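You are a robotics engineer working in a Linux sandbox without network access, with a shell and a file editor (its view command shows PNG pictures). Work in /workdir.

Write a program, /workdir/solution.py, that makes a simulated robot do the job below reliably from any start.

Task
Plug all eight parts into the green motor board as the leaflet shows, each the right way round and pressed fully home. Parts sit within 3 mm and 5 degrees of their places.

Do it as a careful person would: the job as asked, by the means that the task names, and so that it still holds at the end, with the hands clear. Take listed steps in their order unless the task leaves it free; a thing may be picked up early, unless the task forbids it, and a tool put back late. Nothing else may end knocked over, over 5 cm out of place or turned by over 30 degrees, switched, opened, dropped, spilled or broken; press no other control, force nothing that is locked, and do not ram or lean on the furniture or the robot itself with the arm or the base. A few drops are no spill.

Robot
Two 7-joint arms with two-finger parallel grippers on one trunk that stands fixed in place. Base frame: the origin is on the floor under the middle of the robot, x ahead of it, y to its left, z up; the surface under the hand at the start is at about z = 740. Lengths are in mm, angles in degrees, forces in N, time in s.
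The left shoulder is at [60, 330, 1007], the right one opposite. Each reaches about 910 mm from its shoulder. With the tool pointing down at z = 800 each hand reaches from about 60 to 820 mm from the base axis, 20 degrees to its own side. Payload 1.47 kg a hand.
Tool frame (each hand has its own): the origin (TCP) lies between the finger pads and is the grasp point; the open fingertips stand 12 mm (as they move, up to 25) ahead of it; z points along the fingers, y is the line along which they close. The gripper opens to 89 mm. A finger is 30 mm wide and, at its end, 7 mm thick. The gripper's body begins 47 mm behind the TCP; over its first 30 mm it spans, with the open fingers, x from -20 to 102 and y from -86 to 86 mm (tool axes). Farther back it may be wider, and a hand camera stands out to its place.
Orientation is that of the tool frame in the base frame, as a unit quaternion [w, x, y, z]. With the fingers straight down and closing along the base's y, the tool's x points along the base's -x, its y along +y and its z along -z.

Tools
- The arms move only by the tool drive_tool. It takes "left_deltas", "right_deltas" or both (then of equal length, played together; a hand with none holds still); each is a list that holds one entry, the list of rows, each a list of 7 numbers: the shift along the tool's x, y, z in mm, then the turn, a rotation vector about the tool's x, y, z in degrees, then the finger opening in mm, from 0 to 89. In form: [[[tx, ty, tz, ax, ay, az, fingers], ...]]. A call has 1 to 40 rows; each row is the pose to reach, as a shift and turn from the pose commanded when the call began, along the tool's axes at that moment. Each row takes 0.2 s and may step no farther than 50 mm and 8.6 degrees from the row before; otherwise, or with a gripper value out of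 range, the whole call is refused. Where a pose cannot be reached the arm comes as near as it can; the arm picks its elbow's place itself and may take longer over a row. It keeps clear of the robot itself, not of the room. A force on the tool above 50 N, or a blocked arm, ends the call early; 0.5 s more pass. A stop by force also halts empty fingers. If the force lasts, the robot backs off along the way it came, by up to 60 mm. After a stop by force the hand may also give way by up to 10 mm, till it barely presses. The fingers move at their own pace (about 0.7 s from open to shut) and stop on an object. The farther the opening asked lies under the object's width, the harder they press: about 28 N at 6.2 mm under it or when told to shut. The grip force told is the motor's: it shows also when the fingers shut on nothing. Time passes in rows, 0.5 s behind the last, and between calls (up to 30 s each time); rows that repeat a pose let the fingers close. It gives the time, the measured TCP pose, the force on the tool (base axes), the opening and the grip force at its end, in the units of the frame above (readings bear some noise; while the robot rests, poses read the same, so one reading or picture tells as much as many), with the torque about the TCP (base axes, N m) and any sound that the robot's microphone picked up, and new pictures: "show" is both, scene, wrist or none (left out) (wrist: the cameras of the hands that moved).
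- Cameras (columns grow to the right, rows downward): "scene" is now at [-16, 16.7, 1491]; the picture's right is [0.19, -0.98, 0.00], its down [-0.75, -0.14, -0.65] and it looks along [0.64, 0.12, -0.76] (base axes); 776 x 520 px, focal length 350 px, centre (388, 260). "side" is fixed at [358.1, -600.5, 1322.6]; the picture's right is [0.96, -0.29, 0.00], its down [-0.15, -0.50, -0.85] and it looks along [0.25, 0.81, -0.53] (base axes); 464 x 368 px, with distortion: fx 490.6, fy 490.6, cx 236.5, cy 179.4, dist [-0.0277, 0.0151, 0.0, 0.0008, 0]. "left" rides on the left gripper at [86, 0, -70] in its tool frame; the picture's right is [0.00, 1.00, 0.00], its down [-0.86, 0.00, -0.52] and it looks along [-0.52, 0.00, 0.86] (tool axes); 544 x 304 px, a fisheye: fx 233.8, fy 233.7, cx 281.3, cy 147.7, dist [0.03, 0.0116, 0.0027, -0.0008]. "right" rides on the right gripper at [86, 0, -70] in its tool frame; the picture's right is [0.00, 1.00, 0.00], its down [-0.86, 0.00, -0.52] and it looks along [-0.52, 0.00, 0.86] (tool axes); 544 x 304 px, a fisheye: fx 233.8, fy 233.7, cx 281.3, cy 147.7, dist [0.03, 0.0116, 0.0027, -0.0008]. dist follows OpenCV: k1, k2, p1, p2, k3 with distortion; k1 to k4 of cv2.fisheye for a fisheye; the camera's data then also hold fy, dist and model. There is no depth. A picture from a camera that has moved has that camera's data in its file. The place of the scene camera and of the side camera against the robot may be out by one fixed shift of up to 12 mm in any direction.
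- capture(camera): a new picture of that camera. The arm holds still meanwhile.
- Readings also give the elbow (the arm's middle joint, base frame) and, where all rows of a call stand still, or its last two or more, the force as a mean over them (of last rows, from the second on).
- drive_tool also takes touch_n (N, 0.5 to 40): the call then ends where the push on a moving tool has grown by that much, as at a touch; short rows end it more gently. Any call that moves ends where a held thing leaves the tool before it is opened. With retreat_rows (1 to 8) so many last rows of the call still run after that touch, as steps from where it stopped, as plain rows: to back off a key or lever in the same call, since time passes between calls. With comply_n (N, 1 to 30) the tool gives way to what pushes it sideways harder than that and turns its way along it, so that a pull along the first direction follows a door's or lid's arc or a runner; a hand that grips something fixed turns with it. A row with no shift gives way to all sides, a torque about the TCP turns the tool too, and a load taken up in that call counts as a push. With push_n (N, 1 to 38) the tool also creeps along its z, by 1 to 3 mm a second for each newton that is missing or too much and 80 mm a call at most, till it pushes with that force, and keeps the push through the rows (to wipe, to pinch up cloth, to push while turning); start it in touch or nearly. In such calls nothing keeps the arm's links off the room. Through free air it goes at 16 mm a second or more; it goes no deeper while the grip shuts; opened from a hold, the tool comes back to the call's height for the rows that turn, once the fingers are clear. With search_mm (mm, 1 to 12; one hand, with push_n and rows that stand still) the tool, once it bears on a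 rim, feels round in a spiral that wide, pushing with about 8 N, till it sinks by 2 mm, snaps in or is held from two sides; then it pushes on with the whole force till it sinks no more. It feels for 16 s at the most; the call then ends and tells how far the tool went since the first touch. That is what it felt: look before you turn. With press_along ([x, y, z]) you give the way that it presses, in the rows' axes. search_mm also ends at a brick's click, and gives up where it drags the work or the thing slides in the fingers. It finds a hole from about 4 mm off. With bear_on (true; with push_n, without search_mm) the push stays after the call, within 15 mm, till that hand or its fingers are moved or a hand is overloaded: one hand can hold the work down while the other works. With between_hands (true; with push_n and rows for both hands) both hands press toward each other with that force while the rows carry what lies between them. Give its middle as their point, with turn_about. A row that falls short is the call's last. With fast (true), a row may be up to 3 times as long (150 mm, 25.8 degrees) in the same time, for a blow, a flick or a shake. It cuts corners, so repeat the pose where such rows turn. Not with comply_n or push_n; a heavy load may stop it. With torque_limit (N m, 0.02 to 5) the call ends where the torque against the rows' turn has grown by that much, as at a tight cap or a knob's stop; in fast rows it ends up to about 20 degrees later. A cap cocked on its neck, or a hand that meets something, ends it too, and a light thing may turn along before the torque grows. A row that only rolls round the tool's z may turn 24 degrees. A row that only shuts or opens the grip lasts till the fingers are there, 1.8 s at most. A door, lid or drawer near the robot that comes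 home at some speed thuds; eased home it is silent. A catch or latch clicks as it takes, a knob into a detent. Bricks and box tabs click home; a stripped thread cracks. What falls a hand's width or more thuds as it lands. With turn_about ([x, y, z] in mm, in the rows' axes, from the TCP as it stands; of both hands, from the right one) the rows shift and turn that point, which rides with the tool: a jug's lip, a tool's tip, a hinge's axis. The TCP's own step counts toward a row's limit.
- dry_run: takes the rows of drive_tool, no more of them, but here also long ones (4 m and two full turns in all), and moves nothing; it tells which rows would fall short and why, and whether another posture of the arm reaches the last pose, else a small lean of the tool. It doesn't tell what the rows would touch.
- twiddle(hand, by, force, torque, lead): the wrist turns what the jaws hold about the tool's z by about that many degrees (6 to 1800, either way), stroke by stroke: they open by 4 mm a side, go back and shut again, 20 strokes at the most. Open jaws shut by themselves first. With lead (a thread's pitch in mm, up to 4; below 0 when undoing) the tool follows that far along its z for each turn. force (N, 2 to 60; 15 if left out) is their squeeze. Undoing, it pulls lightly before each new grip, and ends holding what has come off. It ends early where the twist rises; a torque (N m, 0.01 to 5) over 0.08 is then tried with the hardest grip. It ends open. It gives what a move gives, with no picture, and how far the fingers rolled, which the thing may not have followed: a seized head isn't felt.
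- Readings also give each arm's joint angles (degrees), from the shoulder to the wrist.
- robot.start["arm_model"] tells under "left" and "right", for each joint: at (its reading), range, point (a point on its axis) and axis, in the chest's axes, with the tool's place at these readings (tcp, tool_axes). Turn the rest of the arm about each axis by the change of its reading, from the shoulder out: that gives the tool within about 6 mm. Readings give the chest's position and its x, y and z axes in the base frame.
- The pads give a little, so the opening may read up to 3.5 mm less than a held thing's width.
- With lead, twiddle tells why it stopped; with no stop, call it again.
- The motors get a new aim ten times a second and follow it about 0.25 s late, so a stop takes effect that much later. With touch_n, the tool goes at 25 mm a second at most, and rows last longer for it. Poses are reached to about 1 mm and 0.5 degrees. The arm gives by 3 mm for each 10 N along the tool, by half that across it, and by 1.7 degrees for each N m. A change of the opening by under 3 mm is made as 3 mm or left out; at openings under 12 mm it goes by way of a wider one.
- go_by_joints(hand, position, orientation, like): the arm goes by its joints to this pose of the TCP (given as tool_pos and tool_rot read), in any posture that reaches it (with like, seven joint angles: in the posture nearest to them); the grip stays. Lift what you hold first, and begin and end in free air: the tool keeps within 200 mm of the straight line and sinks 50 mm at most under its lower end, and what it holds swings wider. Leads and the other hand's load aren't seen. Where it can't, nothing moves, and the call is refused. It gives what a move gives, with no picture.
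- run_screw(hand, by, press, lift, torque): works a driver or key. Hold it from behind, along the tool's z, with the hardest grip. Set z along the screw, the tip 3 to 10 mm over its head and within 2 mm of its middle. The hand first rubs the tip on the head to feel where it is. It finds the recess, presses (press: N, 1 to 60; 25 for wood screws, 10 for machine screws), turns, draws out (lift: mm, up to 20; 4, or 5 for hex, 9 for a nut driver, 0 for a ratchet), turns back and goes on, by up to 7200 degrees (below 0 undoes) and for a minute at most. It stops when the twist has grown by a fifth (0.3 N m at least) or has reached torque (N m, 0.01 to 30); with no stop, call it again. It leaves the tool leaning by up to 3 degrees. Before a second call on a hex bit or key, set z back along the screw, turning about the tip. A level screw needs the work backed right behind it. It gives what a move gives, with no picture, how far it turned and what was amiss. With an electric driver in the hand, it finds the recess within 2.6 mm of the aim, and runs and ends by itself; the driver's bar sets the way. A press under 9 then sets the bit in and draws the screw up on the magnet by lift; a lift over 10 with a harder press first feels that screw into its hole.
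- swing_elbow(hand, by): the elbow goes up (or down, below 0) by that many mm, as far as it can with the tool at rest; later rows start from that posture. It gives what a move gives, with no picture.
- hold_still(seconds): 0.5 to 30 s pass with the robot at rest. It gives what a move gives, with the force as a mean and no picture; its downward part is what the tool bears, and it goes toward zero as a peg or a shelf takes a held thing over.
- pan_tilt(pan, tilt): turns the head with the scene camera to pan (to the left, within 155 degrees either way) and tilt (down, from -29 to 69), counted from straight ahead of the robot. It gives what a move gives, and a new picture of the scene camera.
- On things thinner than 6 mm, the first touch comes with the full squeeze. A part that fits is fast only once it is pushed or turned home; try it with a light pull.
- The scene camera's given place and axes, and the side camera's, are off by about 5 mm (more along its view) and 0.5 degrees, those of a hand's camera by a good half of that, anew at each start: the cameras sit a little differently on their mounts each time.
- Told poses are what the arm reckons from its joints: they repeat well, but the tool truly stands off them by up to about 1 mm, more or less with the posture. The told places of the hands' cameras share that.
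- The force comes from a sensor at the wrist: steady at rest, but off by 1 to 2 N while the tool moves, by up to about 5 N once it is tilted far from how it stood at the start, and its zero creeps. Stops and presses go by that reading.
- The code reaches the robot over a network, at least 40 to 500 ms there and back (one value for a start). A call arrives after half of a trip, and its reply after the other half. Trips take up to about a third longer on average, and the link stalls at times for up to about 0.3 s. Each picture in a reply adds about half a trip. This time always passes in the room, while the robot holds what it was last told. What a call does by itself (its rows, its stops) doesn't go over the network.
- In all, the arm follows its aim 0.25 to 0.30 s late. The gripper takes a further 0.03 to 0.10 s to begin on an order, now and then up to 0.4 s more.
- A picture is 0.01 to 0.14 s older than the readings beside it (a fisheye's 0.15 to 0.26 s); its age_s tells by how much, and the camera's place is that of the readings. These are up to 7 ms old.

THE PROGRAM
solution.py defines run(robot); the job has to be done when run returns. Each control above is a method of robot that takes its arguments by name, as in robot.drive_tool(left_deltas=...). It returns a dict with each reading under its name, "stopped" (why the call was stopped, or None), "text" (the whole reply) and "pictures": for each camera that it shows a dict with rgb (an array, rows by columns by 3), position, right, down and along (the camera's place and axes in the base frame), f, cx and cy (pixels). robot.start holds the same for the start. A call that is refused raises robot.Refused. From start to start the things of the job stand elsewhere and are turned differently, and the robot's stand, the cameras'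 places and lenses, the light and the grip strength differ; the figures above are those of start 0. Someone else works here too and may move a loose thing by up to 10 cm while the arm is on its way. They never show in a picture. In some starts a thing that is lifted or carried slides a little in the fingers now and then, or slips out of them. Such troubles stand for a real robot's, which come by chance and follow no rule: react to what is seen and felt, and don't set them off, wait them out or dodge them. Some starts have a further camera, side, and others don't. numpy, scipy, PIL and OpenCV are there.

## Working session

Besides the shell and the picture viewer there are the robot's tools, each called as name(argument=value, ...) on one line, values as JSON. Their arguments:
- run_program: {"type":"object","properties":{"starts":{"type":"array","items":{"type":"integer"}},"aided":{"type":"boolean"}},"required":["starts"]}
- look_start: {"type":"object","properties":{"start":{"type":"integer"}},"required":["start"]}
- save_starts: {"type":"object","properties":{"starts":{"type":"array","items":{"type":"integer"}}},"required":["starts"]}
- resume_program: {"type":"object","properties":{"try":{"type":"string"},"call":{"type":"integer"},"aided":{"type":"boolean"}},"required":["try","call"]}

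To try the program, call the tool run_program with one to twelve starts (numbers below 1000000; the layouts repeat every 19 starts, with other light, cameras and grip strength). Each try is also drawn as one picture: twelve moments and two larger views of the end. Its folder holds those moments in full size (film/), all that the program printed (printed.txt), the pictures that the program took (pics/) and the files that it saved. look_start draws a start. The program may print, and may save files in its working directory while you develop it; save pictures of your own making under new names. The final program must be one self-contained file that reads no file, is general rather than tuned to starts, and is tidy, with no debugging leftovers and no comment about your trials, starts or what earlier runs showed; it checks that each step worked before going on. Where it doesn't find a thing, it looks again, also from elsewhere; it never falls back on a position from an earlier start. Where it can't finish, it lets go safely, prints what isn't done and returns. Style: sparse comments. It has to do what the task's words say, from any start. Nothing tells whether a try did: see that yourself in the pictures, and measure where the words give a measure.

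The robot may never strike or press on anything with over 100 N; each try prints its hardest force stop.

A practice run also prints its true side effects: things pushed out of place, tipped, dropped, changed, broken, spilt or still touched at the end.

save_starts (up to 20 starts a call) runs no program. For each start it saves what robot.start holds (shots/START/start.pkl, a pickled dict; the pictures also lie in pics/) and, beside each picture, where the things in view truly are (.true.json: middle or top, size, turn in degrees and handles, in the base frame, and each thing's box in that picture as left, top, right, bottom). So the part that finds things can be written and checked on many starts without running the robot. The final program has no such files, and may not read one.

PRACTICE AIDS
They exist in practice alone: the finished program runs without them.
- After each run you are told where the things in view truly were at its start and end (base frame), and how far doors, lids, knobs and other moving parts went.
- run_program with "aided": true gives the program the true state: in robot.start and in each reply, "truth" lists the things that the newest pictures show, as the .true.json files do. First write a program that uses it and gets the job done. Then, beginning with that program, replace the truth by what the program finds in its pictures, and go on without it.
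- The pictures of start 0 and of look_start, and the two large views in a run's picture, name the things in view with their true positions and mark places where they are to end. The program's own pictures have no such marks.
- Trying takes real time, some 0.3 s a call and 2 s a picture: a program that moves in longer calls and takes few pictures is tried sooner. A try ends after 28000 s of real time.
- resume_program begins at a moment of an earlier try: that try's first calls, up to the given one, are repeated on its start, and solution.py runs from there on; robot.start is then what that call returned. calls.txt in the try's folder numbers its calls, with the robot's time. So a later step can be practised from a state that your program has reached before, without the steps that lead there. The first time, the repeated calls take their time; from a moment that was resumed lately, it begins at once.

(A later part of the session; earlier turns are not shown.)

```bash
cd /workdir; cat src/00_head.py src/10_solid.py src/15_models.py src/30_track.py src/32_calibrate.py src/40_scene.py
```

```text
"""Plugs the eight parts into the motor board in the leaflet's order.

Lengths are in mm and angles in degrees; poses are 4 x 4 matrices.
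"""
import collections
import functools
import itertools
import operator

import cv2
import numpy as np
from scipy.spatial import ConvexHull
from scipy.spatial.transform import Rotation

X, Y, Z = np.eye(3)
inv = np.linalg.inv
first = operator.itemgetter(0)


def note(*args):
    pass


class Trouble(Exception):
    """A step didn't work."""


# ---------------------------------------------------------------- geometry

def pose(p=(0, 0, 0), R=None):
    T = np.eye(4)
    T[:3, 3] = p
    if R is not None:
        T[:3, :3] = R
    return T


def shift(x=0., y=0., z=0.):
    return pose((x, y, z))


def turn(axis, degrees):
    return pose(R=cv2.Rodrigues(np.radians(degrees) * np.asarray(axis, float))[0])


def step(d):
    """The pose for a shift d[:3] and a rotation vector d[3:]."""
    return pose(d[:3], cv2.Rodrigues(np.radians(d[3:6]))[0])


def unstep(T):
    return np.r_[T[:3, 3], Rotation.from_matrix(T[:3, :3]).as_rotvec(degrees=True)]


def apply(T, points):
    return np.asarray(points, float) @ T[:3, :3].T + T[:3, 3]


def norm(v):
    return np.linalg.norm(v, axis=-1)


def unit(v):
    return v / (norm(v)[..., None] + 1e-12)


def wrap(a):
    return (a + 180) % 360 - 180


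def heading(v):
    return np.degrees(np.arctan2(v[1], v[0]))


def angle(a, b):
    return np.degrees(np.arccos(np.clip(unit(a) @ unit(b), -1, 1)))


def gap(A, B):
    """Distance and angle between two poses."""
    d = unstep(inv(A) @ B)
    return norm(d[:3]), norm(d[3:])


def close(A, B, distance, degrees=np.inf):
    far, turned = gap(A, B)
    return far < distance and turned < degrees


def blend(A, B, t):
    return A @ step(t * unstep(inv(A) @ B))


def raised(T, dz):
    return shift(z=dz) @ T


def aim(p, azimuth, lean=0.):
    """A tool pose with its camera side toward azimuth, and raised by lean."""
    return pose(p) @ turn(Z, azimuth) @ turn(Y, -lean) @ turn(X, 180)


# ---------------------------------------------------------------- solids

class Prism:
    """An upright convex block. Thin ones are drawn, but hide nothing."""

    def __init__(self, outline, z0, z1, colour, thin=False):
        self.outline, self.z0, self.z1 = np.array(outline, float), z0, z1
        self.colour, self.thin = colour, thin
        along = unit(np.roll(self.outline, -1, 0) - self.outline)
        sides = np.c_[along[:, 1], -along[:, 0], np.zeros(len(along))]
        self.normals = np.r_[sides, [Z, -Z]]
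        self.offsets = np.r_[(sides[:, :2] * self.outline).sum(1), z1, -z0]
        self.corners = np.array([[x, y, z] for z in (z0, z1) for x, y in self.outline])
        self.lo, self.hi = self.corners.min(0), self.corners.max(0)

    def moved(self, x, y, z):
        return Prism(self.outline + (x, y), self.z0 + z, self.z1 + z, self.colour, self.thin)

    def outside(self, points):
        """How far points lie outside (below 0: inside)."""
        return (points @ self.normals.T - self.offsets).max(-1)

    def hides(self, points, eye, margin):
        ray = eye - points
        rate = ray @ self.normals.T
        room = self.offsets + margin - points @ self.normals.T
        t = room / np.where(np.abs(rate) < 1e-9, 1e-9, rate)
        enter = np.where(rate < -1e-9, t, 0).max(1)
        leave = np.where(rate >= -1e-9, t, 1).min(1)
        return np.maximum(enter, 0) < np.minimum(leave, 1)

    def edges(self):
        """Ends, the two faces' normals, and each face's width across the edge."""
        n, high = len(self.outline), self.z1 - self.z0
        for i in range(n):
            a, b, side = self.outline[i], self.outline[(i + 1) % n], self.normals[i]
            across = np.ptp(self.outline @ side[:2])
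            yield np.r_[a, self.z1], np.r_[b, self.z1], side, Z, high, across
            yield np.r_[a, self.z0], np.r_[b, self.z0], side, -Z, high, across
            yield (np.r_[a, self.z0], np.r_[a, self.z1], side, self.normals[(i - 1) % n],
                   norm(b - a), norm(a - self.outline[i - 1]))


def cloud(prisms, pitch):
    """Points over the prisms' faces and edges."""
    points = []
    for p in prisms:
        axes = [np.linspace(a, b, int(np.ceil((b - a) / pitch)) + 1) for a, b in zip(p.lo, p.hi)]
        grid = np.stack(np.meshgrid(*axes), -1).reshape(-1, 3)
        depth = -p.outside(grid)
        points += [p.corners, grid[(depth > -1e-6) & (depth < pitch * .7)]]
    return np.concatenate(points)


def box(x, y, w, d, z0, z1, colour='black', thin=False):
    return Prism([(x + i * w / 2, y + j * d / 2) for i, j in ((-1, -1), (1, -1), (1, 1), (-1, 1))],
                 z0, z1, colour, thin)


def drum(x, y, r, z0, z1, colour='black', thin=False):
    a = np.arange(20) * np.pi / 10
    return Prism(np.c_[x + r * np.cos(a), y + r * np.sin(a)], z0, z1, colour, thin)


def hidden(prisms, points, eye, margin):
    out = np.zeros(len(points), bool)
    for p in prisms:
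        if not p.thin:
            out |= p.hides(points, eye, margin)
    return out


class Shape:
    """Prisms, sampled along their edges."""

    def __init__(self, prisms, pitch=1.):
        self.prisms = prisms
        rows = []
        for p in prisms:
            for a, b, n1, n2, w1, w2 in p.edges():
                length = norm(b - a)
                inset = .8 if len(p.outline) == 4 or a[2] != b[2] else .3
                if length > 2 * inset + .3:
                    n = max(1, round((length - 2 * inset) / pitch))
                    for t in inset + (np.arange(n) + .5) / n * (length - 2 * inset):
                        rows.append(np.r_[a + unit(b - a) * t, unit(b - a), n1, n2, w1, w2])
        rows = np.array(rows)
        self.at, self.along, self.n1, self.n2 = (rows[:, i:i + 3] for i in (0, 3, 6, 9))
        self.w1, self.w2 = rows[:, 12], rows[:, 13]

    def outline(self, eye):
        """Edge samples seen from eye, and how wide (in radians) the narrower face beside them looks."""
        ray = eye - self.at
        c1, c2 = (unit(ray) * self.n1).sum(1), (unit(ray) * self.n2).sum(1)
        rim = c1 * c2 < 0
        crease = (c1 > 0) & (c2 > 0) & ((self.n1 * self.n2).sum(1) < .5)
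        width = np.where(rim, np.inf, np.minimum(c1 * self.w1, c2 * self.w2) / norm(ray))
        i = np.flatnonzero(rim | crease)
        i = i[~hidden(self.prisms, self.at[i], eye, -.05)]
        return i, width[i]



# ---------------------------------------------------------------- the things

TABLE = 740.
HEADER, PIN = 8.4, 6.


def resting_poses(prisms, centre, order):
    """The ways a part can lie on the level z = 0, with its centre over the origin."""
    planes = ConvexHull(np.concatenate([p.corners for p in prisms])).equations
    found, poses = [], []
    for *n, offset in sorted(planes.tolist(), key=lambda e: e[2]):
        n = np.array(n)
        high = -offset - n @ centre
        twin = (np.r_[norm(n[:2]), 0, n[2]], n, n * (-1, -1, 1))[order]
        topples = (planes @ np.r_[centre + high * n, 1]).max() > 1e-6
        if not topples and all(min(angle(n, m), angle(twin, m)) > 15 for m in found):
            found += [n, twin]
            poses.append(shift(z=high) @ turn(unit(np.cross(n, -Z) + 1e-9 * X), angle(n, -Z)) @ pose(-centre))
    return poses


class Kind:
    """A kind of part; its frame lies at the middle of its foot, turned as on the board.

    handles: (prism, closing axis, merit)
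    order: its symmetry about z (0 if round)
    seat: the foot's height over the board when home
    travel: how far it goes in, of which lead goes freely
    split: the height at which two hands share it
    thrust: the push that a grip passes on without slipping
    crown: where the fingertips press it, open by straddle
    """

    def __init__(self, name, prisms, handles, order=2, seat=HEADER - PIN, travel=PIN, split=13., lead=0.,
                 thrust=26., crown=None, straddle=0.):
        self.name, self.prisms, self.order, self.thrust = name, prisms, order, thrust
        self.seat, self.travel, self.split, self.lead, self.straddle = seat, travel, split, lead, straddle
        self.handles = [(prisms[h] if isinstance(h, int) else h, axis, merit) for h, axis, merit in handles]
        self.spins = [turn(Z, a) for a in range(0, 360, (20, 360, 180)[order])]
        self.colours = list(dict.fromkeys(p.colour for p in prisms))
        self.shape = Shape([p for p in prisms if not p.thin])
        self.crown = np.array(crown or (0, 0, max(p.z1 for p in prisms)), float)
        self.middle = np.average([(p.lo + p.hi) / 2 for p in prisms], 0, [(p.hi - p.lo).prod() for p in prisms])
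        self.rests = resting_poses(prisms, self.middle, order)
        self.cloud = cloud(prisms, 1.5)
        self.radius = norm(self.cloud - self.middle).max()


def pins(x, y, w, d, high=PIN):
    return [box(k * x, k * y, w, d, 0, high, 'pin', True) for k in (-1, 1)]


CPU = Kind('processor module', [
    box(0, 0, 47.8, 23.8, 8.5, 10, 'blue'), box(-18.5, 0, 12.8, 11.9, 10, 20.4, 'grey'),
    box(6, 0, 20, 15, 10, 12.4, 'grey'), *pins(0, 10.2, 39, .7, 8.5)],
    [(0, Y, 0), (0, X, -.2), (1, Y, 0), (1, X, 0)], 1, split=12.5, crown=(3, 0, 9), straddle=19.)
DRIVER = Kind('motor driver', [
    box(0, 0, 19.9, 29.9, 8.5, 10, 'purple'), box(0, -4, 12.9, 13.9, 10, 22.3, 'grey'),
    drum(0, 10, 4, 10, 17, 'yellow'), *pins(8.2, 0, .7, 18.5, 8.5)],
    [(1, X, 0), (0, X, -.5), (0, Y, -.5)], 1, split=13.5, crown=(0, -2, 22.3))
RELAY = Kind('relay', [
    box(0, 0, 21.6, 17.6, 7.6, 29.3, 'orange'), box(0, 0, 22, 18, 6, 7.6, 'pin'),
    box(0, 0, 21.6, 17.6, 5.9, 6, 'orange', True), *pins(7, 0, .7, 11)], [(0, X, 0), (0, Y, 0)], split=18.)
FUSE = Kind('fuse', [
    box(0, 0, 4.8, 18.4, 6, 19, 'red'), box(0, 0, 5.6, 18.8, 19, 20.5, 'red'),
    box(0, -4.6, .8, 5.2, 0, 6, 'pin'), box(0, 4.6, .8, 5.2, 0, 6, 'pin')],
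    [(box(0, 0, 4.8, 18.4, 6, 20.5), Y, 0), (box(0, 0, 4.8, 18.4, 6, 20.5), X, -.9),
     (box(0, 0, .8, 14, 0, 20.5), Z, -1)], split=12.8, crown=(0, 0, 19.3))
PLUG = Kind('terminal plug', [
    box(0, 0, 14.8, 21.8, 6.1, 20.5, 'green'), box(0, 0, 2.6, 18, 20.4, 20.5, 'grey', True), *pins(4, 0, .7, 16)],
    [(0, X, 0), (0, Y, 0)], split=12.8)
KNOB = Kind('speed knob', [drum(0, 0, 9.1, 0, 16), drum(0, 0, 6.8, 16, 16.6, 'grey')],
            [(box(0, 0, 4, 18, 0, 16), Y, 0)], 0, seat=8.4, travel=10., split=7.5, lead=10., thrust=17.)


class Socket:
    """A part's place on the board, with the size of its printed outline and what takes the part."""

    def __init__(self, kind, x, y, outline, fittings):
        self.kind, self.outline, self.pose = kind, outline, shift(x, y, kind.seat)
        self.fittings = [p.moved(x, y, 0) for p in fittings]
        self.part = [p.moved(x, y, kind.seat) for p in kind.prisms if not p.thin]


def headers(x, y, w, d):
    return [box(k * x, k * y, w, d, 0, HEADER) for k in (-1, 1)]


# In the leaflet's order.
SOCKETS = [Socket(CPU, -46, -24, (51.6, 27.6), headers(0, 10.2, 42.4, 4.05)),
           *(Socket(DRIVER, x, 25, (23.6, 33.6), headers(8.2, 0, 4.05, 22.1)) for x in (-58, -16, 26)),
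           Socket(RELAY, 42, -24, (25.6, 21.6), headers(7, 0, 4.05, 14.5)),
           Socket(FUSE, 73, -24, (9.6, 22.6), [box(0, 0, 4.05, 17.1, 0, HEADER)]),
           Socket(PLUG, 66, 25, (18.6, 25.6), headers(4, 0, 4.05, 19.6)),
           Socket(KNOB, 6, -24, (21.6, 21.6), [box(0, 0, 12, 12, 0, 8), drum(0, 0, 3, 8, 18.4, 'grey')])]


def printed_lines():
    rows = []
    for socket, k in itertools.product(SOCKETS, (-.5, .5)):
        (x, y), (w, d) = socket.pose[:2, 3], socket.outline
        rows += [(x + k * w, y + t, 0, *Y) for t in np.arange(2 - d / 2, d / 2 - 1.9, 1.5)]
        rows += [(x + t, y + k * d, 0, *X) for t in np.arange(2 - w / 2, w / 2 - 1.9, 1.5)]
    return np.hsplit(np.array(rows), 2)


def tip_reach(opening):
    """How far the fingertips stand ahead of the TCP."""
    return np.sqrt(55 ** 2 - ((opening - 17) / 2) ** 2) - 29.3


def fingers(opening, short=.8):
    t, w = tip_reach(opening), opening / 2
    return [p for k in (-1, 1) for p in (
        box(0, k * (w + 3.5), 30, 7, t - 40, t - short), box(0, k * (w + 9.5), 17, 5, t - 40, t - 5),
        box(0, k * (w + 12), 30, 22, t - 75, t - 38))]


PALM = box(0, 0, 42, 110, -90, -47)
HAND = [box(0, 0, 46, 150, -100, -47), box(62, 0, 90, 60, -110, -47), drum(0, 0, 50, -200, -90)]
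HAND_CLOUD = cloud(HAND, 12)


def in_sight(view, points, others=(), margin=.6):
    """Which of these points (base frame) neither the gripper nor the (prisms, pose) pairs hide."""
    eye, ok = view.eye[:3, 3], view.shows(view.pixels(points))
    for prisms, T in [(fingers(view.opening) + [PALM], view.tool), *others]:
        back = inv(T)
        ok[ok] = ~hidden(prisms, apply(back, points[ok]), apply(back, eye), margin)
    return ok


# ---------------------------------------------------------------- fitting models to pictures

LINE_AT, LINE_ALONG = printed_lines()


def edge_marks(shape, view, T, span, others=(), margin=.6):
    i, width = shape.outline(apply(inv(T), view.eye[:3, 3]))
    i = i[width * view.data['f'] > 3.5]
    i = i[in_sight(view, apply(T, shape.at[i]), others, margin)]
    return find_marks(view, inv(view.eye) @ T, shape.at[i], shape.along[i], span)


def line_marks(view, T, span, others):
    i = in_sight(view, apply(T, LINE_AT), others)
    return find_marks(view, inv(view.eye) @ T, LINE_AT[i], LINE_ALONG[i], span, lines=True)


class Fit:
    """A pose refined on marks(view, pose, span); it may move by spread in the given frame."""

    def __init__(self, marks, views, T, frame, spread, spans, least=8):
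        x, rest = np.zeros(6), inv(frame) @ T
        eyes = [inv(v.eye) @ frame for v in views]

        def misses(x):
            moved = step(x) @ rest
            return np.concatenate([miss(v, e @ moved, m) for v, e, m in zip(views, eyes, good)])

        for span in spans:
            found = [marks(v, frame @ step(x) @ rest, span) for v in views]
            good = [strong(m, least) for m in found]
            x = settle(x, spread, misses, span * .6)
        self.pose, self.moved = frame @ step(x) @ rest, x
        self.count, self.sought = int((np.abs(misses(x)) < .8).sum()), sum(len(m[0]) for m in found)
        self.support = self.count / max(1, self.sought)


def fit_part(kind, views, T, spread, others=(), axes=None, spans=(5, 3, 2, 1.5), margin=.6):
    return Fit(lambda v, T, span: edge_marks(kind.shape, v, T, span, others, margin),
               views, T, pose(apply(T, kind.middle), axes), spread, spans)


def finger_edges(opening):
    t, w, rows = tip_reach(opening), opening / 2, []
    for k in (-1, 1):
        rows += [(15.85, k * (w + 6.95), t - s, *Z) for s in np.arange(3, 14, 1.5)]
        rows += [(15.85, k * (w + s), t - 2.54, *Y) for s in (3.4, 4, 4.6, 5.2)]
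        rows += [(s, k * (w + .2), t - 1.22, *X) for s in range(-12, 11, 3)]
        rows += [(-14.43, k * (w + .2), t - s, *Z) for s in range(5, 30, 3)]
    return np.hsplit(np.array(rows), 2)


def calibrate(camera, views):
    """Finds the camera's place from the fingers' outlines over the bare table; gives the share that fits."""
    def misses(x):
        return np.concatenate([miss(v, inv(CAMERA @ step(x[:6])), m, x) for v, m in zip(views, good)])

    table = np.median(views[0].rgb[60:200, 200:360].reshape(-1, 3), 0)
    camera.white = table / table.mean()
    camera.correct(Camera.USUAL)
    for span in (12, 8, 5, 3, 2, 1.5):
        found = [find_marks(v, inv(camera.mount), *finger_edges(v.opening), span) for v in views]
        good = [strong(m, 15) for m in found]
        camera.correct(settle(camera.error, Camera.SPREAD, misses, span / 2, Camera.USUAL))
    return (np.abs(misses(camera.error)) < .8).sum() / sum(len(m[0]) for m in found)


# ---------------------------------------------------------------- the scene

class Ground:
    """Flat slabs with fittings on them; its frame lies on the top slab."""

    def __init__(self, slabs, fittings):
        self.slabs, self.fittings, self.pose = slabs, fittings, None
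        self.shape = Shape(slabs, 3)

    def covers(self, point, margin=0.):
        return self.slabs[0].outside(np.r_[apply(inv(self.pose), point)[:2], self.slabs[0].z1]) <= margin

    def marks(self, view, T, span, others):
        return edge_marks(self.shape, view, T, span, [(self.fittings, T), *others])

    def fit(self, views, T, others, spans):
        spread = (4, 4, .1, .02, .02, 2) if views[0].far else (4, 4, 2, .3, .3, 2)
        return Fit(functools.partial(self.marks, others=others), views, T, T, spread, spans, 6)

    def accept(self, fits):
        fit = max((f for f in fits if f.support > .3 and f.count > 35), key=lambda f: f.count, default=None)
        if fit:
            self.pose = fit.pose
        return bool(fit)

    def find(self, *views, others=()):
        """Searches pictures for it; from far off, it is taken to be near its last place and heading."""
        top, fits = self.slabs[-1], []
        for view in views:
            for guess, yaw in itertools.product(find_slabs(view, self.slabs), self.TURNS):
                T = guess @ turn(Z, yaw) @ shift(*-(top.lo + top.hi)[:2] / 2)
                if not view.far or self.pose is None or close(T, self.pose, 200, 180 / len(self.TURNS)):
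                    fits.append(self.fit([view], T, others, (7, 7, 5, 3, 2, 1.5)))
        return self.accept(fits)

    def follow(self, views, others=()):
        """Tells whether the views show it at or near its place; None if they hardly show that place."""
        fit = self.fit(views, self.pose, others, (6, 4, 3, 2, 1.5))
        return None if fit.sought < 80 else self.accept([fit])


class Tray(Ground):
    NAME, TURNS = 'tray', (0, 90, 180, 270)

    def __init__(self):
        super().__init__([box(0, 0, 170, 190, -12, -4, 'wood'), box(0, 7.5, 160, 165, -4, 0, 'foam')],
                         [box(0, 5, 8.5, 22.5, 0, 6)])


class Board(Ground):
    NAME, TURNS = 'board', (0, 180)

    def __init__(self):
        super().__init__([box(0, 0, 190, 130, -17.6, -11.6), box(0, 0, 169.9, 109.9, -1.6, 0, 'board')], [])
        self.fill([])

    def fill(self, sockets):
        self.filled = sockets
        self.fittings = [p for s in SOCKETS for p in s.fittings] + [p for s in sockets for p in s.part]

    def marks(self, view, T, span, others):
        if view.far and self.filled:
            return super().marks(view, T, span, others)
        lines = line_marks(view, T, span, [(self.fittings, T), *others])
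        return lines if span < 2.5 else tuple(map(np.concatenate, zip(lines, super().marks(view, T, span, others))))


class Relief:
    """The heights round a point, grown by ever wider margins (sideways, upward)."""
    CELL, SIZE = .5, 440
    MARGINS, MERITS = ((.8, .5), (2, .5), (3.5, .5), (3.5, 2.5)), (-np.inf, -1, -.4, -.08, 0)

    def __init__(self, solids, centre, bias=0.):
        self.corner = centre[:2] - self.CELL * self.SIZE / 2
        heights = np.full((self.SIZE, self.SIZE), TABLE, np.float32)
        for c in sorted((apply(T, p.corners) for prisms, T in solids for p in prisms), key=lambda c: c[:, 2].max()):
            cv2.fillConvexPoly(heights, cv2.convexHull(np.int32((c[:, :2] - self.corner) / self.CELL + .5)),
                               float(c[:, 2].max()))
        self.heights = np.array([
            cv2.dilate(heights, cv2.getStructuringElement(cv2.MORPH_ELLIPSE, (2 * round(side / self.CELL) + 1,) * 2))
            + up + bias for side, up in self.MARGINS])

    def room(self, tools, opening):
        """Merits for the room that the fingers have at tool poses that are turned alike."""
        points = finger_cloud(round(opening)) @ tools[0, :3, :3].T
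        points = points[points[:, 2] + tools[:, 2, 3].min() < self.heights.max()] + tools[:, None, :3, 3]
        cells = np.clip((points[..., :2] - self.corner) / self.CELL + .5, 0, self.SIZE - 1).astype(int)
        return np.take(self.MERITS, (self.heights[:, cells[..., 1], cells[..., 0]] < points[..., 2]).all(2).sum(0))


@functools.cache
def finger_cloud(opening):
    return cloud(fingers(opening, 0), 4)


class Scene:
    """What is known of the board, the tray, the leaflet and the loose parts.

    hint: where the part in work was last let go or seen; snapped: whether it has been heard to snap in.
    """

    def __init__(self):
        self.board, self.tray = self.grounds = Board(), Tray()
        self.leaflet, self.loose, self.hint, self.snapped = np.inf, [], None, False

    def slabs(self):
        return [(s, g.pose) for g in self.grounds for s in g.slabs]

    def solids(self, but=None):
        return [(g.fittings, g.pose) for g in self.grounds] + [t.solid for t in self.loose if t is not but]

    def level(self, point):
        return max([TABLE] + [T[2, 3] + s.z1 for s, T in self.slabs()
                              if s.outside(np.r_[apply(inv(T), point)[:2], s.z1 - .1]) < 0])

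    def relief(self, centre, but=None, bias=0.):
        return Relief([([s], T) for s, T in self.slabs()] + self.solids(but), centre, bias)

    def around(self, thing):
        """The relief round a part, counted from its underside where it rests on a slab or the table."""
        bias = thing.lowest - self.level(thing.middle)
        return self.relief(thing.middle, thing, bias if bias < 3.5 else 0)

    def evidence(self, views):
        return [Evidence(v, self.slabs(), self.solids()) for v in views]

    def find_leaflet(self, views):
        """Finds how far ahead the leaflet's foot is, from its pictures of the board."""
        points = np.concatenate([v.on_level(TABLE + 20)[cv2.erode(np.uint8(
            (v.masks['board'] | v.masks['green']) & v.clear), np.ones((4, 4))) > 0] for v in views])
        ahead = max(g.pose[0, 3] for g in self.grounds) + 100
        points = points[(norm(points - self.board.pose[:3, 3]) > 125) & (points[:, 0] > ahead)]
        self.leaflet = np.percentile(points[:, 0], .5) if len(points) > 200 else ahead + 50

    def clear(self, points, margin=20):
        """Whether the points keep off the leaflet, which leans back."""
        return (points[:, 0] - .5 * np.clip(points[:, 2] - TABLE - 20, 0, 250)).max() < self.leaflet - margin

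    def sightings(self, view, kind):
        """Places where a picture from far off may show a part, the likeliest first."""
        evidence, found = self.evidence([view]), []
        for seed in evidence[0].blobs(kind, REGION):
            if self.clear(seed[None], 10):
                thing = recognise(kind, evidence, seed, self.level, ())
                trust, point = (thing.trust, thing.middle) if thing else (0, seed)
                found.append((trust + .2 * self.tray.covers(point) - .2 * self.board.covers(point), point))
        return [point for trust, point in sorted(found, key=first, reverse=True) if trust > -.1]

    def update(self, views, centre, wanted):
        """Makes out the loose parts round centre; those of the wanted kind always anew."""
        region = drum(*centre[:2], 70, 0, 1000)
        before, self.loose = self.loose, []
        evidence = self.evidence(views)
        self.loose = [t for t in before if region.outside(t.middle) > 0
                      or t.kind is not wanted and likeness(t.kind, evidence, t.pose)[1] > .25]
        for e in evidence:
            e.account([t.solid for t in self.loose])
        for kind in dict.fromkeys(s.kind for s in SOCKETS if s not in self.board.filled):
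            seeds = np.reshape([b for e in evidence for b in e.blobs(kind, region)], (-1, 3))
            while len(seeds):
                group = norm(seeds - seeds[0]) < max(14, kind.radius)
                seed, seeds = seeds[group].mean(0), seeds[~group]
                if all(t.distance(seed) > 2 for t in self.loose):
                    thing = recognise(kind, evidence, seed, self.level, self.solids())
                    if thing and thing.trust > .3 and all(t.distance(thing.middle) > 1 for t in self.loose):
                        self.loose.append(thing)
                        for e in evidence:
                            e.account([thing.solid])

    def forget(self, kind, point, within=30):
        self.loose = [t for t in self.loose if t.kind is not kind or norm((t.middle - point)[:2]) > within]

    def parts(self, kind):
        return [t for t in self.loose if t.kind is kind]

    def closest(self, kind, point, within):
        things = [t for t in self.parts(kind) if norm((t.middle - point)[:2]) < within]
        return min(things, key=lambda t: norm(t.middle - point), default=None)

    def misfit(self, socket, views):
        """How the part in a socket stands off its home (shift and turn); None if there is no part."""
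        kind, home, filled = socket.kind, self.board.pose @ socket.pose, self.board.filled
        self.forget(kind, home[:3, 3])
        self.board.fill([s for s in filled if s is not socket])
        evidence, others = self.evidence(views), self.solids()
        self.board.fill(filled)
        results = []
        starts = [shift(z=k * kind.travel) for k in (0, .5, 1)]
        for start in starts + [starts[1] @ turn(axis, 11) for axis in (X, -X, Y, -Y)]:
            fit = fit_part(kind, views, home @ start, (1.5, 1.5, 3, 3, 3, 2), others)
            gain, share = likeness(kind, evidence, fit.pose)
            results.append((gain * (1 + fit.support), share * (.5 + fit.support), fit.pose))
        _, trust, T = max(results, key=first)
        T = pose(-kind.middle) @ inv(home) @ T @ pose(kind.middle)
        note('misfit', kind.name, unstep(T), trust)
        return unstep(T) * (1, 1, 1, 1, 1, kind.order > 0) if trust > .2 else None

    def bench(self):
        """A place before the tray which both hands reach, well inside the table's edges."""
        return np.r_[np.clip(self.tray.pose[:2, 3] + (-125, 90), (430, -30), (550, 60)), TABLE]

    def free_spots(self):
        spots = [self.bench() + (x, y, 0) for x in (-10, -50, -90) for y in range(-120, 121, 40)]
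        return [p for p in spots if all(norm((t.middle - p)[:2]) > 75 for t in self.loose)
                and not any(g.covers(p, 65) for g in self.grounds)]
```

```bash
cd /workdir; cat src/60_job.py
```

```text
# ---------------------------------------------------------------- the job

LOOKOUTS = [np.array([x, y, TABLE + 15]) for x, y in (
    (540, 190), (560, -70), (440, 60), (620, 60), (600, 330), (420, 330), (420, -180), (680, -130), (240, 0))]
Plan = collections.namedtuple('Plan', 'merit arm grip tool then')


class Job:
    def __init__(self, robot):
        self.robot, self.scene = robot, Scene()
        self.board = self.scene.board
        self.arms = [Arm(robot, side, self.scene) for side in ('left', 'right')]
        self.troubles = Trouble, robot.Refused, ValueError, cv2.error
        self.tried, self.snatches = collections.defaultdict(float), []
        self.examined, self.searched, self.proud = None, [], np.inf

    def other(self, arm):
        return self.arms[arm is self.arms[0]]

    def nearest(self, point):
        return min(self.arms, key=lambda arm: arm.distance(point))

    def use(self, arm):
        self.other(arm).park()
        return arm

    # ------------------------------------------------------------ looking

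    def calibrate(self, arm):
        for x, y in ((390, 200), (350, 120), (370, 60)):
            spot = aim((x, arm.sign * y, TABLE + 65), 0)
            arm.jump(raised(spot, 90))
            views = []
            for opening in (89, 35):
                arm.move(spot, grip=opening, rest=4)
                views.append(arm.look())
            arm.move(raised(spot, 90), grip=89)
            if calibrate(arm.camera, views) > .85:
                return arm.jump(arm.home)
        raise Trouble(f'the {arm.side} camera could not be calibrated')

    def overviews(self, near=None):
        for point in LOOKOUTS if near is None else sorted(LOOKOUTS, key=lambda p: norm(p - near)):
            arm = self.use(self.nearest(point))
            yield from filter(None, [arm.watch(point, 80 * arm.sign, 20, 300)])

    def survey(self):
        views = []
        for view in self.overviews():
            views.append(view)
            if len(views) > 1 and all([g.pose is not None or g.find(*views[-2:]) for g in self.scene.grounds]):
                return self.scene.find_leaflet(views)
        raise Trouble('the board or the tray was not found')

    def track(self, ground, arm, views, others):
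        """Keeps up with the board or the tray; tells whether these views still fit it."""
        if ground.follow(views, others) is not False:
            return True
        print(f'Looking for the {ground.NAME} again.')
        above = filter(None, (arm.watch(ground.pose[:3, 3], azimuth, 20, 300) for azimuth in (80, -80, 0)))
        if not ground.find(*views, others=others) and not any(map(ground.find, above)):
            if arm.held or not any(map(ground.find, self.overviews(ground.pose[:3, 3]))):
                raise Trouble(f'the {ground.NAME} was not found')
        return False

    def close_views(self, arm, point):
        for _ in range(3):
            views = self.use(arm).views(point)
            if not views or all(self.track(g, arm, views, [t.solid for t in self.scene.loose])
                                for g in self.scene.grounds if norm(g.pose[:3, 3] - point) < 170):
                break
        return views

    def examine(self, arm, point, kind):
        views = self.close_views(arm, point)
        if len(views) < 2:
            return None
        self.scene.update(views, point, kind)
        thing = self.scene.closest(kind, point, 70)
        if thing and norm((thing.middle - point)[:2]) < 25:
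            self.examined = arm, thing
        note('examine', arm.side, kind.name, thing and (thing.middle, angle(thing.pose[:3, 2], Z), thing.trust))
        return thing

    def hints(self, kind):
        """Places to look for a part, the likeliest first."""
        scene = self.scene
        last, scene.hint = scene.hint, None
        if last is not None:
            yield np.r_[last[:2], scene.level(last) + 10]
        for view in self.overviews(scene.tray.pose[:3, 3] if last is None else last):
            for ground in scene.grounds:
                if norm((ground.pose - view.tool)[:2, 3]) < 150:
                    ground.find(view)
            scene.forget(kind, np.zeros(3), np.inf)
            fresh = (p for p in scene.sightings(view, kind) if all(norm(p - q) > 25 for q in self.searched))
            for point in itertools.islice(fresh, 3):
                self.searched.append(point)
                yield point

    def locate(self, socket):
        """The known loose parts for a socket; if there are none, it looks for them."""
        kind, inserter = socket.kind, self.nearest(apply(self.board.pose, socket.pose[:3, 3]))
        if self.scene.hint is None and self.scene.parts(kind):
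            return self.scene.parts(kind)
        for point in self.hints(kind):
            arm = min(self.arms, key=lambda a: (a.crosses(point, 1.6), max(abs(a.distance(point) - 510), 180),
                                                a is not inserter))
            thing = self.examine(arm, point, kind)
            if thing:
                self.searched = []
                return [thing] if self.board.covers(thing.middle) else self.scene.parts(kind)
        self.searched = []
        raise Trouble(f'no {kind.name} was found')

    def see_hold(self, arm, view, fresh=False):
        """Where the picture shows the held part, in the tool's frame; None if it is not as it was gripped.

        One picture doesn't tell depth: a fresh hold is corrected across the ray, a later one along the fingers.
        """
        def fitted(degrees, spread):
            return fit_part(held.kind, [view], view.tool @ held.pose, spread, margin=-.3, spans=(7, 5, 3, 2, 1.5),
                            axes=(view.tool @ turn(Y, degrees))[:3, :3])

        held = arm.held
        slant = -angle(held.middle - arm.camera.mount[:3, 3], Z)
        fit = fitted(slant, (1, .4, .02, .02, .02, .02)) if fresh else fitted(90, (3, .4, .02, .02, .02, .02))
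        free = fitted(slant, (4, .4, .02, 3, 8, .1))
        note('hold', fit.moved[:2], fit.support, fit.count, 'free', free.moved, free.support, arm.opening)
        if fit.support < max(.3, .62 * free.support) or norm(fit.moved[:3]) > (2.5 if fresh else 6.5):
            return None
        if fresh or abs(fit.moved[0]) > 1.5:
            held.pose = inv(view.tool) @ fit.pose
        return inv(view.tool) @ fit.pose

    def check_hold(self, arm, view, fresh=False):
        held = self.see_hold(arm, view, fresh)
        if held is None:
            raise Trouble(f'the {arm.held.kind.name} has shifted in the fingers')
        return held

    # ------------------------------------------------------------ planning

    def seats(self, arm, socket, but=None, among=True, spare=1.):
        """Each grip's merit for putting the part into the socket, and the tool's pose when it is home."""
        G, home = grips(socket.kind), self.board.pose @ socket.pose
        merit, tools = G.options(arm, raised(home, 2), self.scene.relief(home[:3, 3], but),
                                 among & np.isfinite(G.seating), spare)
        inward = (self.board.pose - home)[:3, 3] / 75
        return merit + G.seating + .1 * (tools[:, :3, 0] @ inward - norm(inward)), shift(z=-2) @ tools

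    def choose(self, things, socket, arms):
        for plans in (self.plans, self.rough_plans):
            thing, plan = max(((t, p) for t in things for p in plans(t, socket, arms)),
                              key=lambda c: c[1].merit + .15 * (self.examined == (c[1].arm, c[0])))
            if plan.merit > -np.inf:
                return thing, plan
        self.scene.forget(thing.kind, thing.middle)
        raise Trouble(f'there is no grip for the {thing.kind.name}')

    def plans(self, thing, socket, arms):
        """Take it and put it in; pass it to the other hand; or set it down at a handier place."""
        G, relief, plans = grips(thing.kind), self.scene.around(thing), []
        seats = {arm: self.seats(arm, socket, thing)[0] for arm in self.arms}
        upright = thing.pose[2, 2] > .7 and thing.kind is not FUSE
        prospect = max((s + G.merit).max() for s in seats.values()) if upright else .7
        for arm in arms:
            merit, tools = G.options(arm, thing.pose, relief)
            merit += G.merit - self.tried[arm]
            i = np.argmax(merit + seats[arm])
            plans.append(Plan(merit[i] + seats[arm][i], arm, i, tools[i],
                              functools.partial(self.insert, arm, socket, i)))
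            i = np.argmax(merit)
            plans.append(Plan(min(merit[i], prospect) - .9, arm, i, tools[i],
                              functools.partial(self.set_down, arm, socket)))
            if thing.pose[2, 2] < .7:
                plans += self.plan_pass(arm, socket, merit, tools, seats[self.other(arm)])
        note('plans', [(round(p.merit, 2), p.arm.side, p.then.func.__name__) for p in plans])
        return plans

    def rough_plans(self, thing, socket, arms):
        """Get it out of an awkward place with any grip, and set it down in the open."""
        for arm in arms:
            merit, tool = rough_grip(arm, thing, self.scene.around(thing), self.snatches)
            yield Plan(merit, arm, None, tool, functools.partial(self.set_down, arm, socket))

    def plan_pass(self, giver, socket, merit, tools, seats):
        G = grips(socket.kind)
        takes = np.where(G.upper, G.merit + np.maximum(seats, -np.inf if socket.kind is FUSE else -1.5), -np.inf)
        takes -= self.tried[self.other(giver)]
        pairs = itertools.product(G.leaders(np.where(G.lower, merit, -np.inf), 6), G.leaders(takes, 8))
        for give, take in sorted(pairs, key=lambda p: -merit[p[0]] - takes[p[1]]):
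            if not G.clash(give, take):
                T = meeting(giver, self.other(giver), G.poses[give], G.poses[take], self.scene.bench())
                if T is not None:
                    then = functools.partial(self.pass_over, giver, socket, T, take, np.isfinite(seats[take]))
                    return [Plan(min(merit[give], takes[take]), giver, give, tools[give], then)]
        return []

    # ------------------------------------------------------------ handling

    def grasp(self, arm, kind, i, tool, deeper=0.):
        """From a little way off, closes on the part with grip i at that tool pose, or deeper as far as it goes."""
        G = grips(kind)
        arm.move(tool @ shift(z=-22), grip=G.width[i] + SLACK, pace=10)
        short = arm.feel(tool, pace=2.5)
        if short and short > 2.5:
            arm.move(arm.tool @ shift(z=-25), pace=10)
            raise Trouble(f'the fingers met something at the {kind.name}')
        if short is None and (deeper or gap(arm.tool, tool)[0] > .6):
            arm.feel(raised(tool, -deeper), pace=.6)
        arm.follow([arm.tool], grip=0, rest=3)
        off = unstep(inv(arm.tool) @ tool)
        note('grasp', G.width[i], arm.opening, short, off)
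        if not -2.5 < arm.opening - G.width[i] < 2:
            arm.open(max(arm.opening, G.width[i]) + SLACK)
            arm.move(arm.tool @ shift(z=-25), pace=10)
            raise Trouble(f'the {kind.name} was not gripped as meant')
        self.scene.snapped, self.proud = False, np.inf
        arm.held, arm.width = Thing(kind, step(off * (1, 0, 1, 0, 1, 0)) @ inv(G.poses[i])), arm.opening

    def pick(self, thing, plan):
        arm, kind = plan.arm, thing.kind
        self.tried[arm] += .25 * grips(kind).kin(plan.grip)
        arm.travel(plan.tool @ shift(z=-40), grips(kind).width[plan.grip] + SLACK + 24)
        view = arm.look()
        self.scene.loose.remove(thing)
        self.scene.hint = thing.middle
        fit = fit_part(kind, [view], thing.pose, (1.5, 1.5, .2, .2, .2, 2), self.scene.solids())
        share = likeness(kind, self.scene.evidence([view]), fit.pose)[1]
        note('pick', fit.moved, fit.support, share)
        if share * (.5 + fit.support) < min(.2, thing.trust / 2) or norm(fit.moved[:3]) > 3:
            raise Trouble(f'the {kind.name} has been moved')
        flat = np.ptp(apply(thing.pose, kind.cloud)[:, 2]) < 9
        self.grasp(arm, kind, plan.grip, fit.pose @ inv(thing.pose) @ plan.tool, 3.5 * flat)
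        self.check_hold(arm, arm.look(), True)

    def snatch(self, thing, plan):
        """Closes the fingers on a part that offers no proper grip."""
        arm, held = plan.arm, Thing(thing.kind, inv(plan.tool) @ thing.pose)
        self.snatches.append(plan.tool)
        self.scene.loose.remove(thing)
        self.scene.hint = thing.middle
        arm.travel(plan.tool @ shift(z=-40), np.ptp(apply(held.pose, held.kind.cloud)[:, 1]) + SLACK)
        arm.move(plan.tool @ shift(z=-22), pace=10)
        arm.feel(plan.tool, pace=2.5)
        arm.follow([arm.tool], grip=0, rest=6)
        note('snatch', arm.opening, gap(arm.tool, plan.tool))
        arm.held, arm.width = held, arm.opening

    def set_down(self, arm, socket):
        """Puts the held part on the bare table, turned to suit the hand that is to take it next."""
        held, scene = arm.held, self.scene
        kind, ways = held.kind, []
        for rest, spin in itertools.product(kind.rests, kind.spins):
            tilt = angle((rest @ spin @ inv(held.pose))[:3, 2], -Z)
            ways.append((tilt - 30 * (rest[2, 2] > .99), rest @ spin))
        rest = min(ways, key=lambda w: w[0])[1]
        G, taker = grips(kind), self.nearest(apply(self.board.pose, socket.pose[:3, 3]))
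        next_grip = G.poses[np.argmax(self.seats(taker, socket)[0] + G.merit)] if rest[2, 2] > .99 else None
        for spot in sorted(scene.free_spots(), key=lambda p: norm(p - arm.tool[:3, 3])):
            ways = []
            for yaw in range(0, 360, 15):
                T = pose(spot) @ turn(Z, yaw) @ rest
                tool = T @ inv(held.pose)
                twists = [abs(wrap(heading(tool[:, 0]) - arm.outward(spot)))]
                if next_grip is not None:
                    twists.append(abs(wrap(heading((T @ next_grip)[:, 0]) - taker.outward(spot))))
                ways.append((max(*twists, 100) + .1 * gap(tool, arm.tool)[1], T, tool))
            for _, T, tool in sorted(ways, key=lambda w: w[0]):
                if arm.reaches(raised(tool, 15)):
                    self.use(arm).travel(raised(tool, 40))
                    arm.move(raised(tool, 14), pace=12)
                    arm.feel(raised(tool, -12))
                    arm.open(arm.width + SLACK + 8)
                    scene.hint = apply(T, kind.middle)
                    return arm.move(arm.tool @ shift(z=-35), pace=8)
        raise Trouble('there is no free place on the table')

    def pass_over(self, giver, socket, T, take, inserts):
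        """Hands the part, held by its foot, to the other hand, which takes it by its head."""
        taker, kind = self.other(giver), socket.kind
        G, offer = grips(kind), T @ inv(giver.held.pose)
        self.tried[taker] += .25 * G.kin(take)
        giver.move(giver.lifted(giver.tool), pace=12)
        giver.travel(aim(self.scene.bench() + (-20, 100 * giver.sign, 90), heading(giver.tool[:, 0])))
        giver.travel(offer @ shift(z=-70))
        taker.travel(T @ G.poses[take] @ shift(z=-170), 60)
        giver.move(offer, pace=15)
        held = self.check_hold(giver, giver.look())
        views = []
        for offset in TAKER_VIEWS:
            taker.move(giver.tool @ held @ G.poses[take] @ offset)
            views.append(taker.look())
        cover = fingers(giver.opening)
        fit = Fit(lambda v, T, span: edge_marks(kind.shape, v, T, span, [(cover, T @ inv(held))]), views,
                  giver.tool @ held, pose(apply(giver.tool @ held, kind.middle), giver.tool[:3, :3]),
                  (3, 3, 3, 1, 2, 1), (8, 6, 4, 3, 2, 1.5))
        note('pass', fit.moved, fit.support, fit.count)
        if fit.support < .4:
            raise Trouble(f'the {kind.name} was not seen in the other hand')
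        self.grasp(taker, kind, take, fit.pose @ G.poses[take])
        giver.open(giver.width + SLACK + 8)
        giver.move(giver.tool @ shift(z=-70), pace=12)
        taker.move(taker.tool @ shift(z=-40), pace=12)
        giver.move(giver.tool @ shift(z=-50))
        giver.park()
        self.check_hold(taker, taker.look(), True)
        return self.insert(taker, socket, take) if inserts else self.set_down(taker, socket)

    def sight(self, arm):
        """Looks at the held part and the board; gives the part's pose in the tool's frame, None if the board moved."""
        view = arm.look()
        held = self.check_hold(arm, view)
        others = [(arm.held.kind.prisms, view.tool @ held)]
        return held if self.track(self.board, arm, [view], others) else None

    def approach(self, arm, socket, i):
        """Brings the part over its socket; gives its home in the board's frame."""
        G = grips(socket.kind)
        for _ in range(3):
            merit, tools = self.seats(arm, socket, among=np.arange(len(G.merit)) == i, spare=.6)
            if merit[i] == -np.inf:
                break
            before = self.board.pose
            self.use(arm).travel(raised(tools[i], 35))
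            if self.sight(arm) is not None and close(before, self.board.pose, 12, 4):
                return inv(before) @ tools[i] @ inv(G.poses[i])
        raise Trouble('the socket cannot be reached with this grip')

    def insert(self, arm, socket, i):
        kind, home = socket.kind, self.approach(arm, socket, i)
        held, across = arm.held.pose, turn(Z, heading((inv(self.board.pose) @ arm.tool)[:, 0]))[:2, :2]
        asides = [across @ a for a in ((0, 0), (1.2, 0), (-1.2, 0), (0, .9), (0, -.9))]

        def goal(high):
            return self.board.pose @ shift(*asides[0], kind.travel + high) @ home @ inv(held)

        def foot():
            return (inv(self.board.pose @ shift(z=kind.travel) @ home) @ arm.tool @ held)[:3, 3]

        arm.move(goal(10), pace=10)
        gauged = False
        for _ in range(6):
            held = self.sight(arm)
            if held is None:
                break
            arm.move(goal(4), pace=4)
            for most in (.5, .7):
                if norm(foot()[:2] - asides[0]) > most:
                    arm.move(goal(4))
            arm.feel(goal(-3 - kind.lead), pace=.8)
            touch = foot()[2]
            note('touch', foot())
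            if -1.2 - kind.lead < touch < 2.8:
                arm.bear(42 if grips(kind).backed[i] else kind.thrust, goal(-kind.travel - 2)[2, 3])
                note('seat', kind.name, self.scene.snapped, round(arm.force[2]))
                arm.unload()
                if self.scene.snapped:
                    return self.release(arm, socket)
                held = self.see_hold(arm, arm.look())
                note('foot', held is not None and foot())
                sunk = held is not None and foot()[2] < np.clip(touch, -1, .8) - 1.5
                askew = held is not None and norm(foot()[:2]) > (2 if sunk else 2.8)
                if sunk and not askew or not self.lift(arm, askew):
                    return self.release(arm, socket)
                asides.pop(0)
                if held is None or askew or not asides:
                    break
            elif gauged:
                break
            else:
                # The touch tells what the picture can't: where the part lies along the camera's ray.
                ray, gauged = apply(held, kind.middle) - arm.camera.mount[:3, 3], True
                arm.held.pose = pose(ray / ray[2] * .6 * (touch - .6 + kind.lead * (touch < 0))) @ held
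            arm.move(raised(arm.tool, max(1, 7 - foot()[2])), pace=4)
        raise Trouble(f'the {kind.name} does not go into its socket')

    def lift(self, arm, askew=False):
        """Lifts the held part a little, rocking it if it is caught askew; if it sticks fast, puts the hand back."""
        def free():
            return (arm.force - arm.tare)[2] > -3

        arm.follow([raised(arm.tool, 9)], pace=1.5, rest=1)
        note('lift', arm.force - arm.tare)
        pivot = pose(arm.held.pose[:3, 3])
        for axis in (Y, X):
            if askew and not free():
                arm.follow([arm.tool @ pivot @ turn(axis, a) @ inv(pivot) for a in (5, 5, -5, -5) * 2 + (0,)])
                note('rock', arm.force - arm.tare)
        if free():
            return True
        arm.bear(5)
        return False

    def release(self, arm, socket):
        arm.unload()
        arm.open(arm.width + SLACK + 2)
        self.scene.hint = arm.tool[:3, 3].copy()
        arm.move(arm.tool @ shift(z=-25), pace=8)
        self.press(arm, socket)

    def press(self, arm, socket):
        """Feels how far a part stands proud in its socket, and presses it with the fingertips unless it is home."""
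        kind, home = socket.kind, self.board.pose @ socket.pose
        crown = apply(home, kind.crown)
        relief = Relief([(self.board.fittings + socket.part, self.board.pose)], crown)
        ways = []
        for lean, azimuth, x in itertools.product((0, 6, 12, 18), range(0, 360, 15), (0, -8, 8)):
            if kind.straddle and (x or azimuth % 180):
                continue
            T = arm.leaning(crown, lean, heading(home[:, 0]) + azimuth)
            corner = np.sign(T[2, :2].round(2)) * (15, 3)
            T = T @ shift(corner[0] or x, corner[1], -tip_reach(kind.straddle))
            room = relief.room(raised(T, 3 + 2 * bool(kind.straddle))[None], kind.straddle)[0]
            cost = .05 * lean + 20 * abs(T[2, 0]) + .02 * abs(x) + .3 * abs(np.sin(np.radians(azimuth)))
            ways.append((cost + .002 * gap(T, arm.tool)[1] - room, T))
        tool = next((T for cost, T in sorted(ways, key=lambda w: w[0])
                     if cost < np.inf and arm.reaches(T) and arm.reaches(raised(T, 30))), None)
        if tool is None:
            raise Trouble(f'the {kind.name} cannot be pressed')
        self.use(arm).travel(raised(tool, kind.travel + 8), kind.straddle)
        arm.move(raised(tool, kind.travel + 8), pace=10, rest=2)
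        touched = arm.feel(raised(tool, -4), pace=1.5) is not None
        high = arm.tool[2, 3] - tool[2, 3]
        if touched and high < kind.travel + 3 and (high > 1.5 or not self.scene.snapped):
            arm.bear(30 if self.scene.snapped else 46, tool[2, 3] - 5)
        self.proud = arm.tool[2, 3] - tool[2, 3]
        note('press', kind.name, self.scene.snapped, touched and high, self.proud, round(arm.force[2]))
        arm.unload()
        arm.follow([arm.tool], grip=kind.straddle and kind.straddle + 5, rest=2)
        arm.move(raised(arm.tool, 25), pace=10)

    # ------------------------------------------------------------ the steps

    def fetch(self, socket):
        thing, plan = self.choose(self.locate(socket), socket, self.arms)
        if self.examined != (plan.arm, thing):
            point = thing.middle
            thing = self.examine(plan.arm, point, socket.kind)
            if thing is None:
                self.scene.forget(socket.kind, point)
                raise Trouble(f'the {socket.kind.name} is no longer where it was')
            thing, plan = self.choose([thing], socket, [plan.arm])
        (self.snatch if plan.grip is None else self.pick)(thing, plan)
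        if self.lift(plan.arm, angle(thing.pose[:3, 2], Z) > 6):
            plan.then()
        else:
            self.release(plan.arm, socket)

    def is_home(self, socket, arm):
        """Judges by sound, touch and sight; presses again a part that stands in the socket but isn't home."""
        for presses in (2, 1, 0):
            views = self.close_views(arm, apply(self.board.pose @ socket.pose, socket.kind.middle))
            off = self.scene.misfit(socket, views) if views else None
            seen = off is not None and norm(off[:2]) < 2.5 and norm(off[3:]) < 10
            if self.scene.snapped and (abs(self.proud) < 1.6 or seen and abs(off[2]) < 1.6):
                return True
            if not seen:
                return False
            if abs(self.proud) < 1 and abs(off[2]) < 1.3 and norm(off[3:]) < 4:
                return True
            if presses:
                self.press(arm, socket)
        return False

    def put_away(self, arm, socket):
        """Sets the held part down on a free place, or else where it is."""
        arm.tare = arm.force
        try:
            (self.set_down if self.lift(arm) else self.release)(arm, socket)
        finally:
            if arm.held:
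                arm.feel(raised(arm.tool, TABLE - arm.tool[2, 3]), pace=4)
                arm.open(arm.width + SLACK)
                self.scene.hint = arm.tool[:3, 3].copy()
                arm.move(arm.tool @ shift(z=-35), pace=8)

    def let_go(self, arm, socket):
        arm.unload()
        if arm.held and not self.other(arm).held:
            return self.put_away(arm, socket)
        arm.open(max(arm.opening, arm.width) + SLACK)
        arm.follow([arm.tool @ shift(z=-50)], pace=12)
        if self.other(arm).held:
            arm.follow([arm.tool @ shift(z=-70)])

    def safely(self, action, *args):
        try:
            action(*args)
        except self.troubles as trouble:
            print(f'While clearing the hands: {trouble}.')

    def recover(self, socket):
        """Draws the hands apart, sets down what they still hold, and brings them upright."""
        for arm in sorted(self.arms, key=lambda a: a.held is not None):
            if not close(arm.tool, arm.home, 10):
                self.safely(self.let_go, arm, socket)
        for arm in self.arms:
            if angle(arm.tool[:3, 2], -Z) > 40 and not arm.held:
                self.safely(arm.park)

    def plug(self, socket):
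        self.tried.clear()
        self.scene.snapped, self.proud = False, np.inf
        for _ in range(14):
            try:
                home = apply(self.board.pose, socket.pose[:3, 3])
                if self.scene.snapped or self.scene.hint is not None and norm((self.scene.hint - home)[:2]) < 25:
                    if self.is_home(socket, min(self.arms, key=lambda a: norm(a.tool[:3, 3] - home))):
                        self.board.fill(self.board.filled + [socket])
                        self.scene.hint = None
                        return True
                self.fetch(socket)
            except self.troubles as trouble:
                print(f'Trying again: {trouble}.')
                self.recover(socket)
        return False

    def work(self):
        for arm in self.arms:
            self.calibrate(arm)
        self.survey()
        for number, socket in enumerate(SOCKETS, 1):
            if not self.plug(socket):
                raise Trouble(f'the {socket.kind.name} could not be plugged in')
            print(f'{number}: the {socket.kind.name} is home.')

    def finish(self):
        left = [s for s in SOCKETS if s not in self.board.filled]
        if any(arm.held for arm in self.arms):
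            self.recover(left[0])
        for arm in self.arms:
            self.safely(arm.park)
        print(f'Not plugged in: {", ".join(s.kind.name for s in left)}.' if left else 'All eight parts are home.')


def run(robot):
    job = Job(robot)
    try:
        job.work()
    except job.troubles as trouble:
        print(f'Stopped: {trouble}.')
    job.finish()
```

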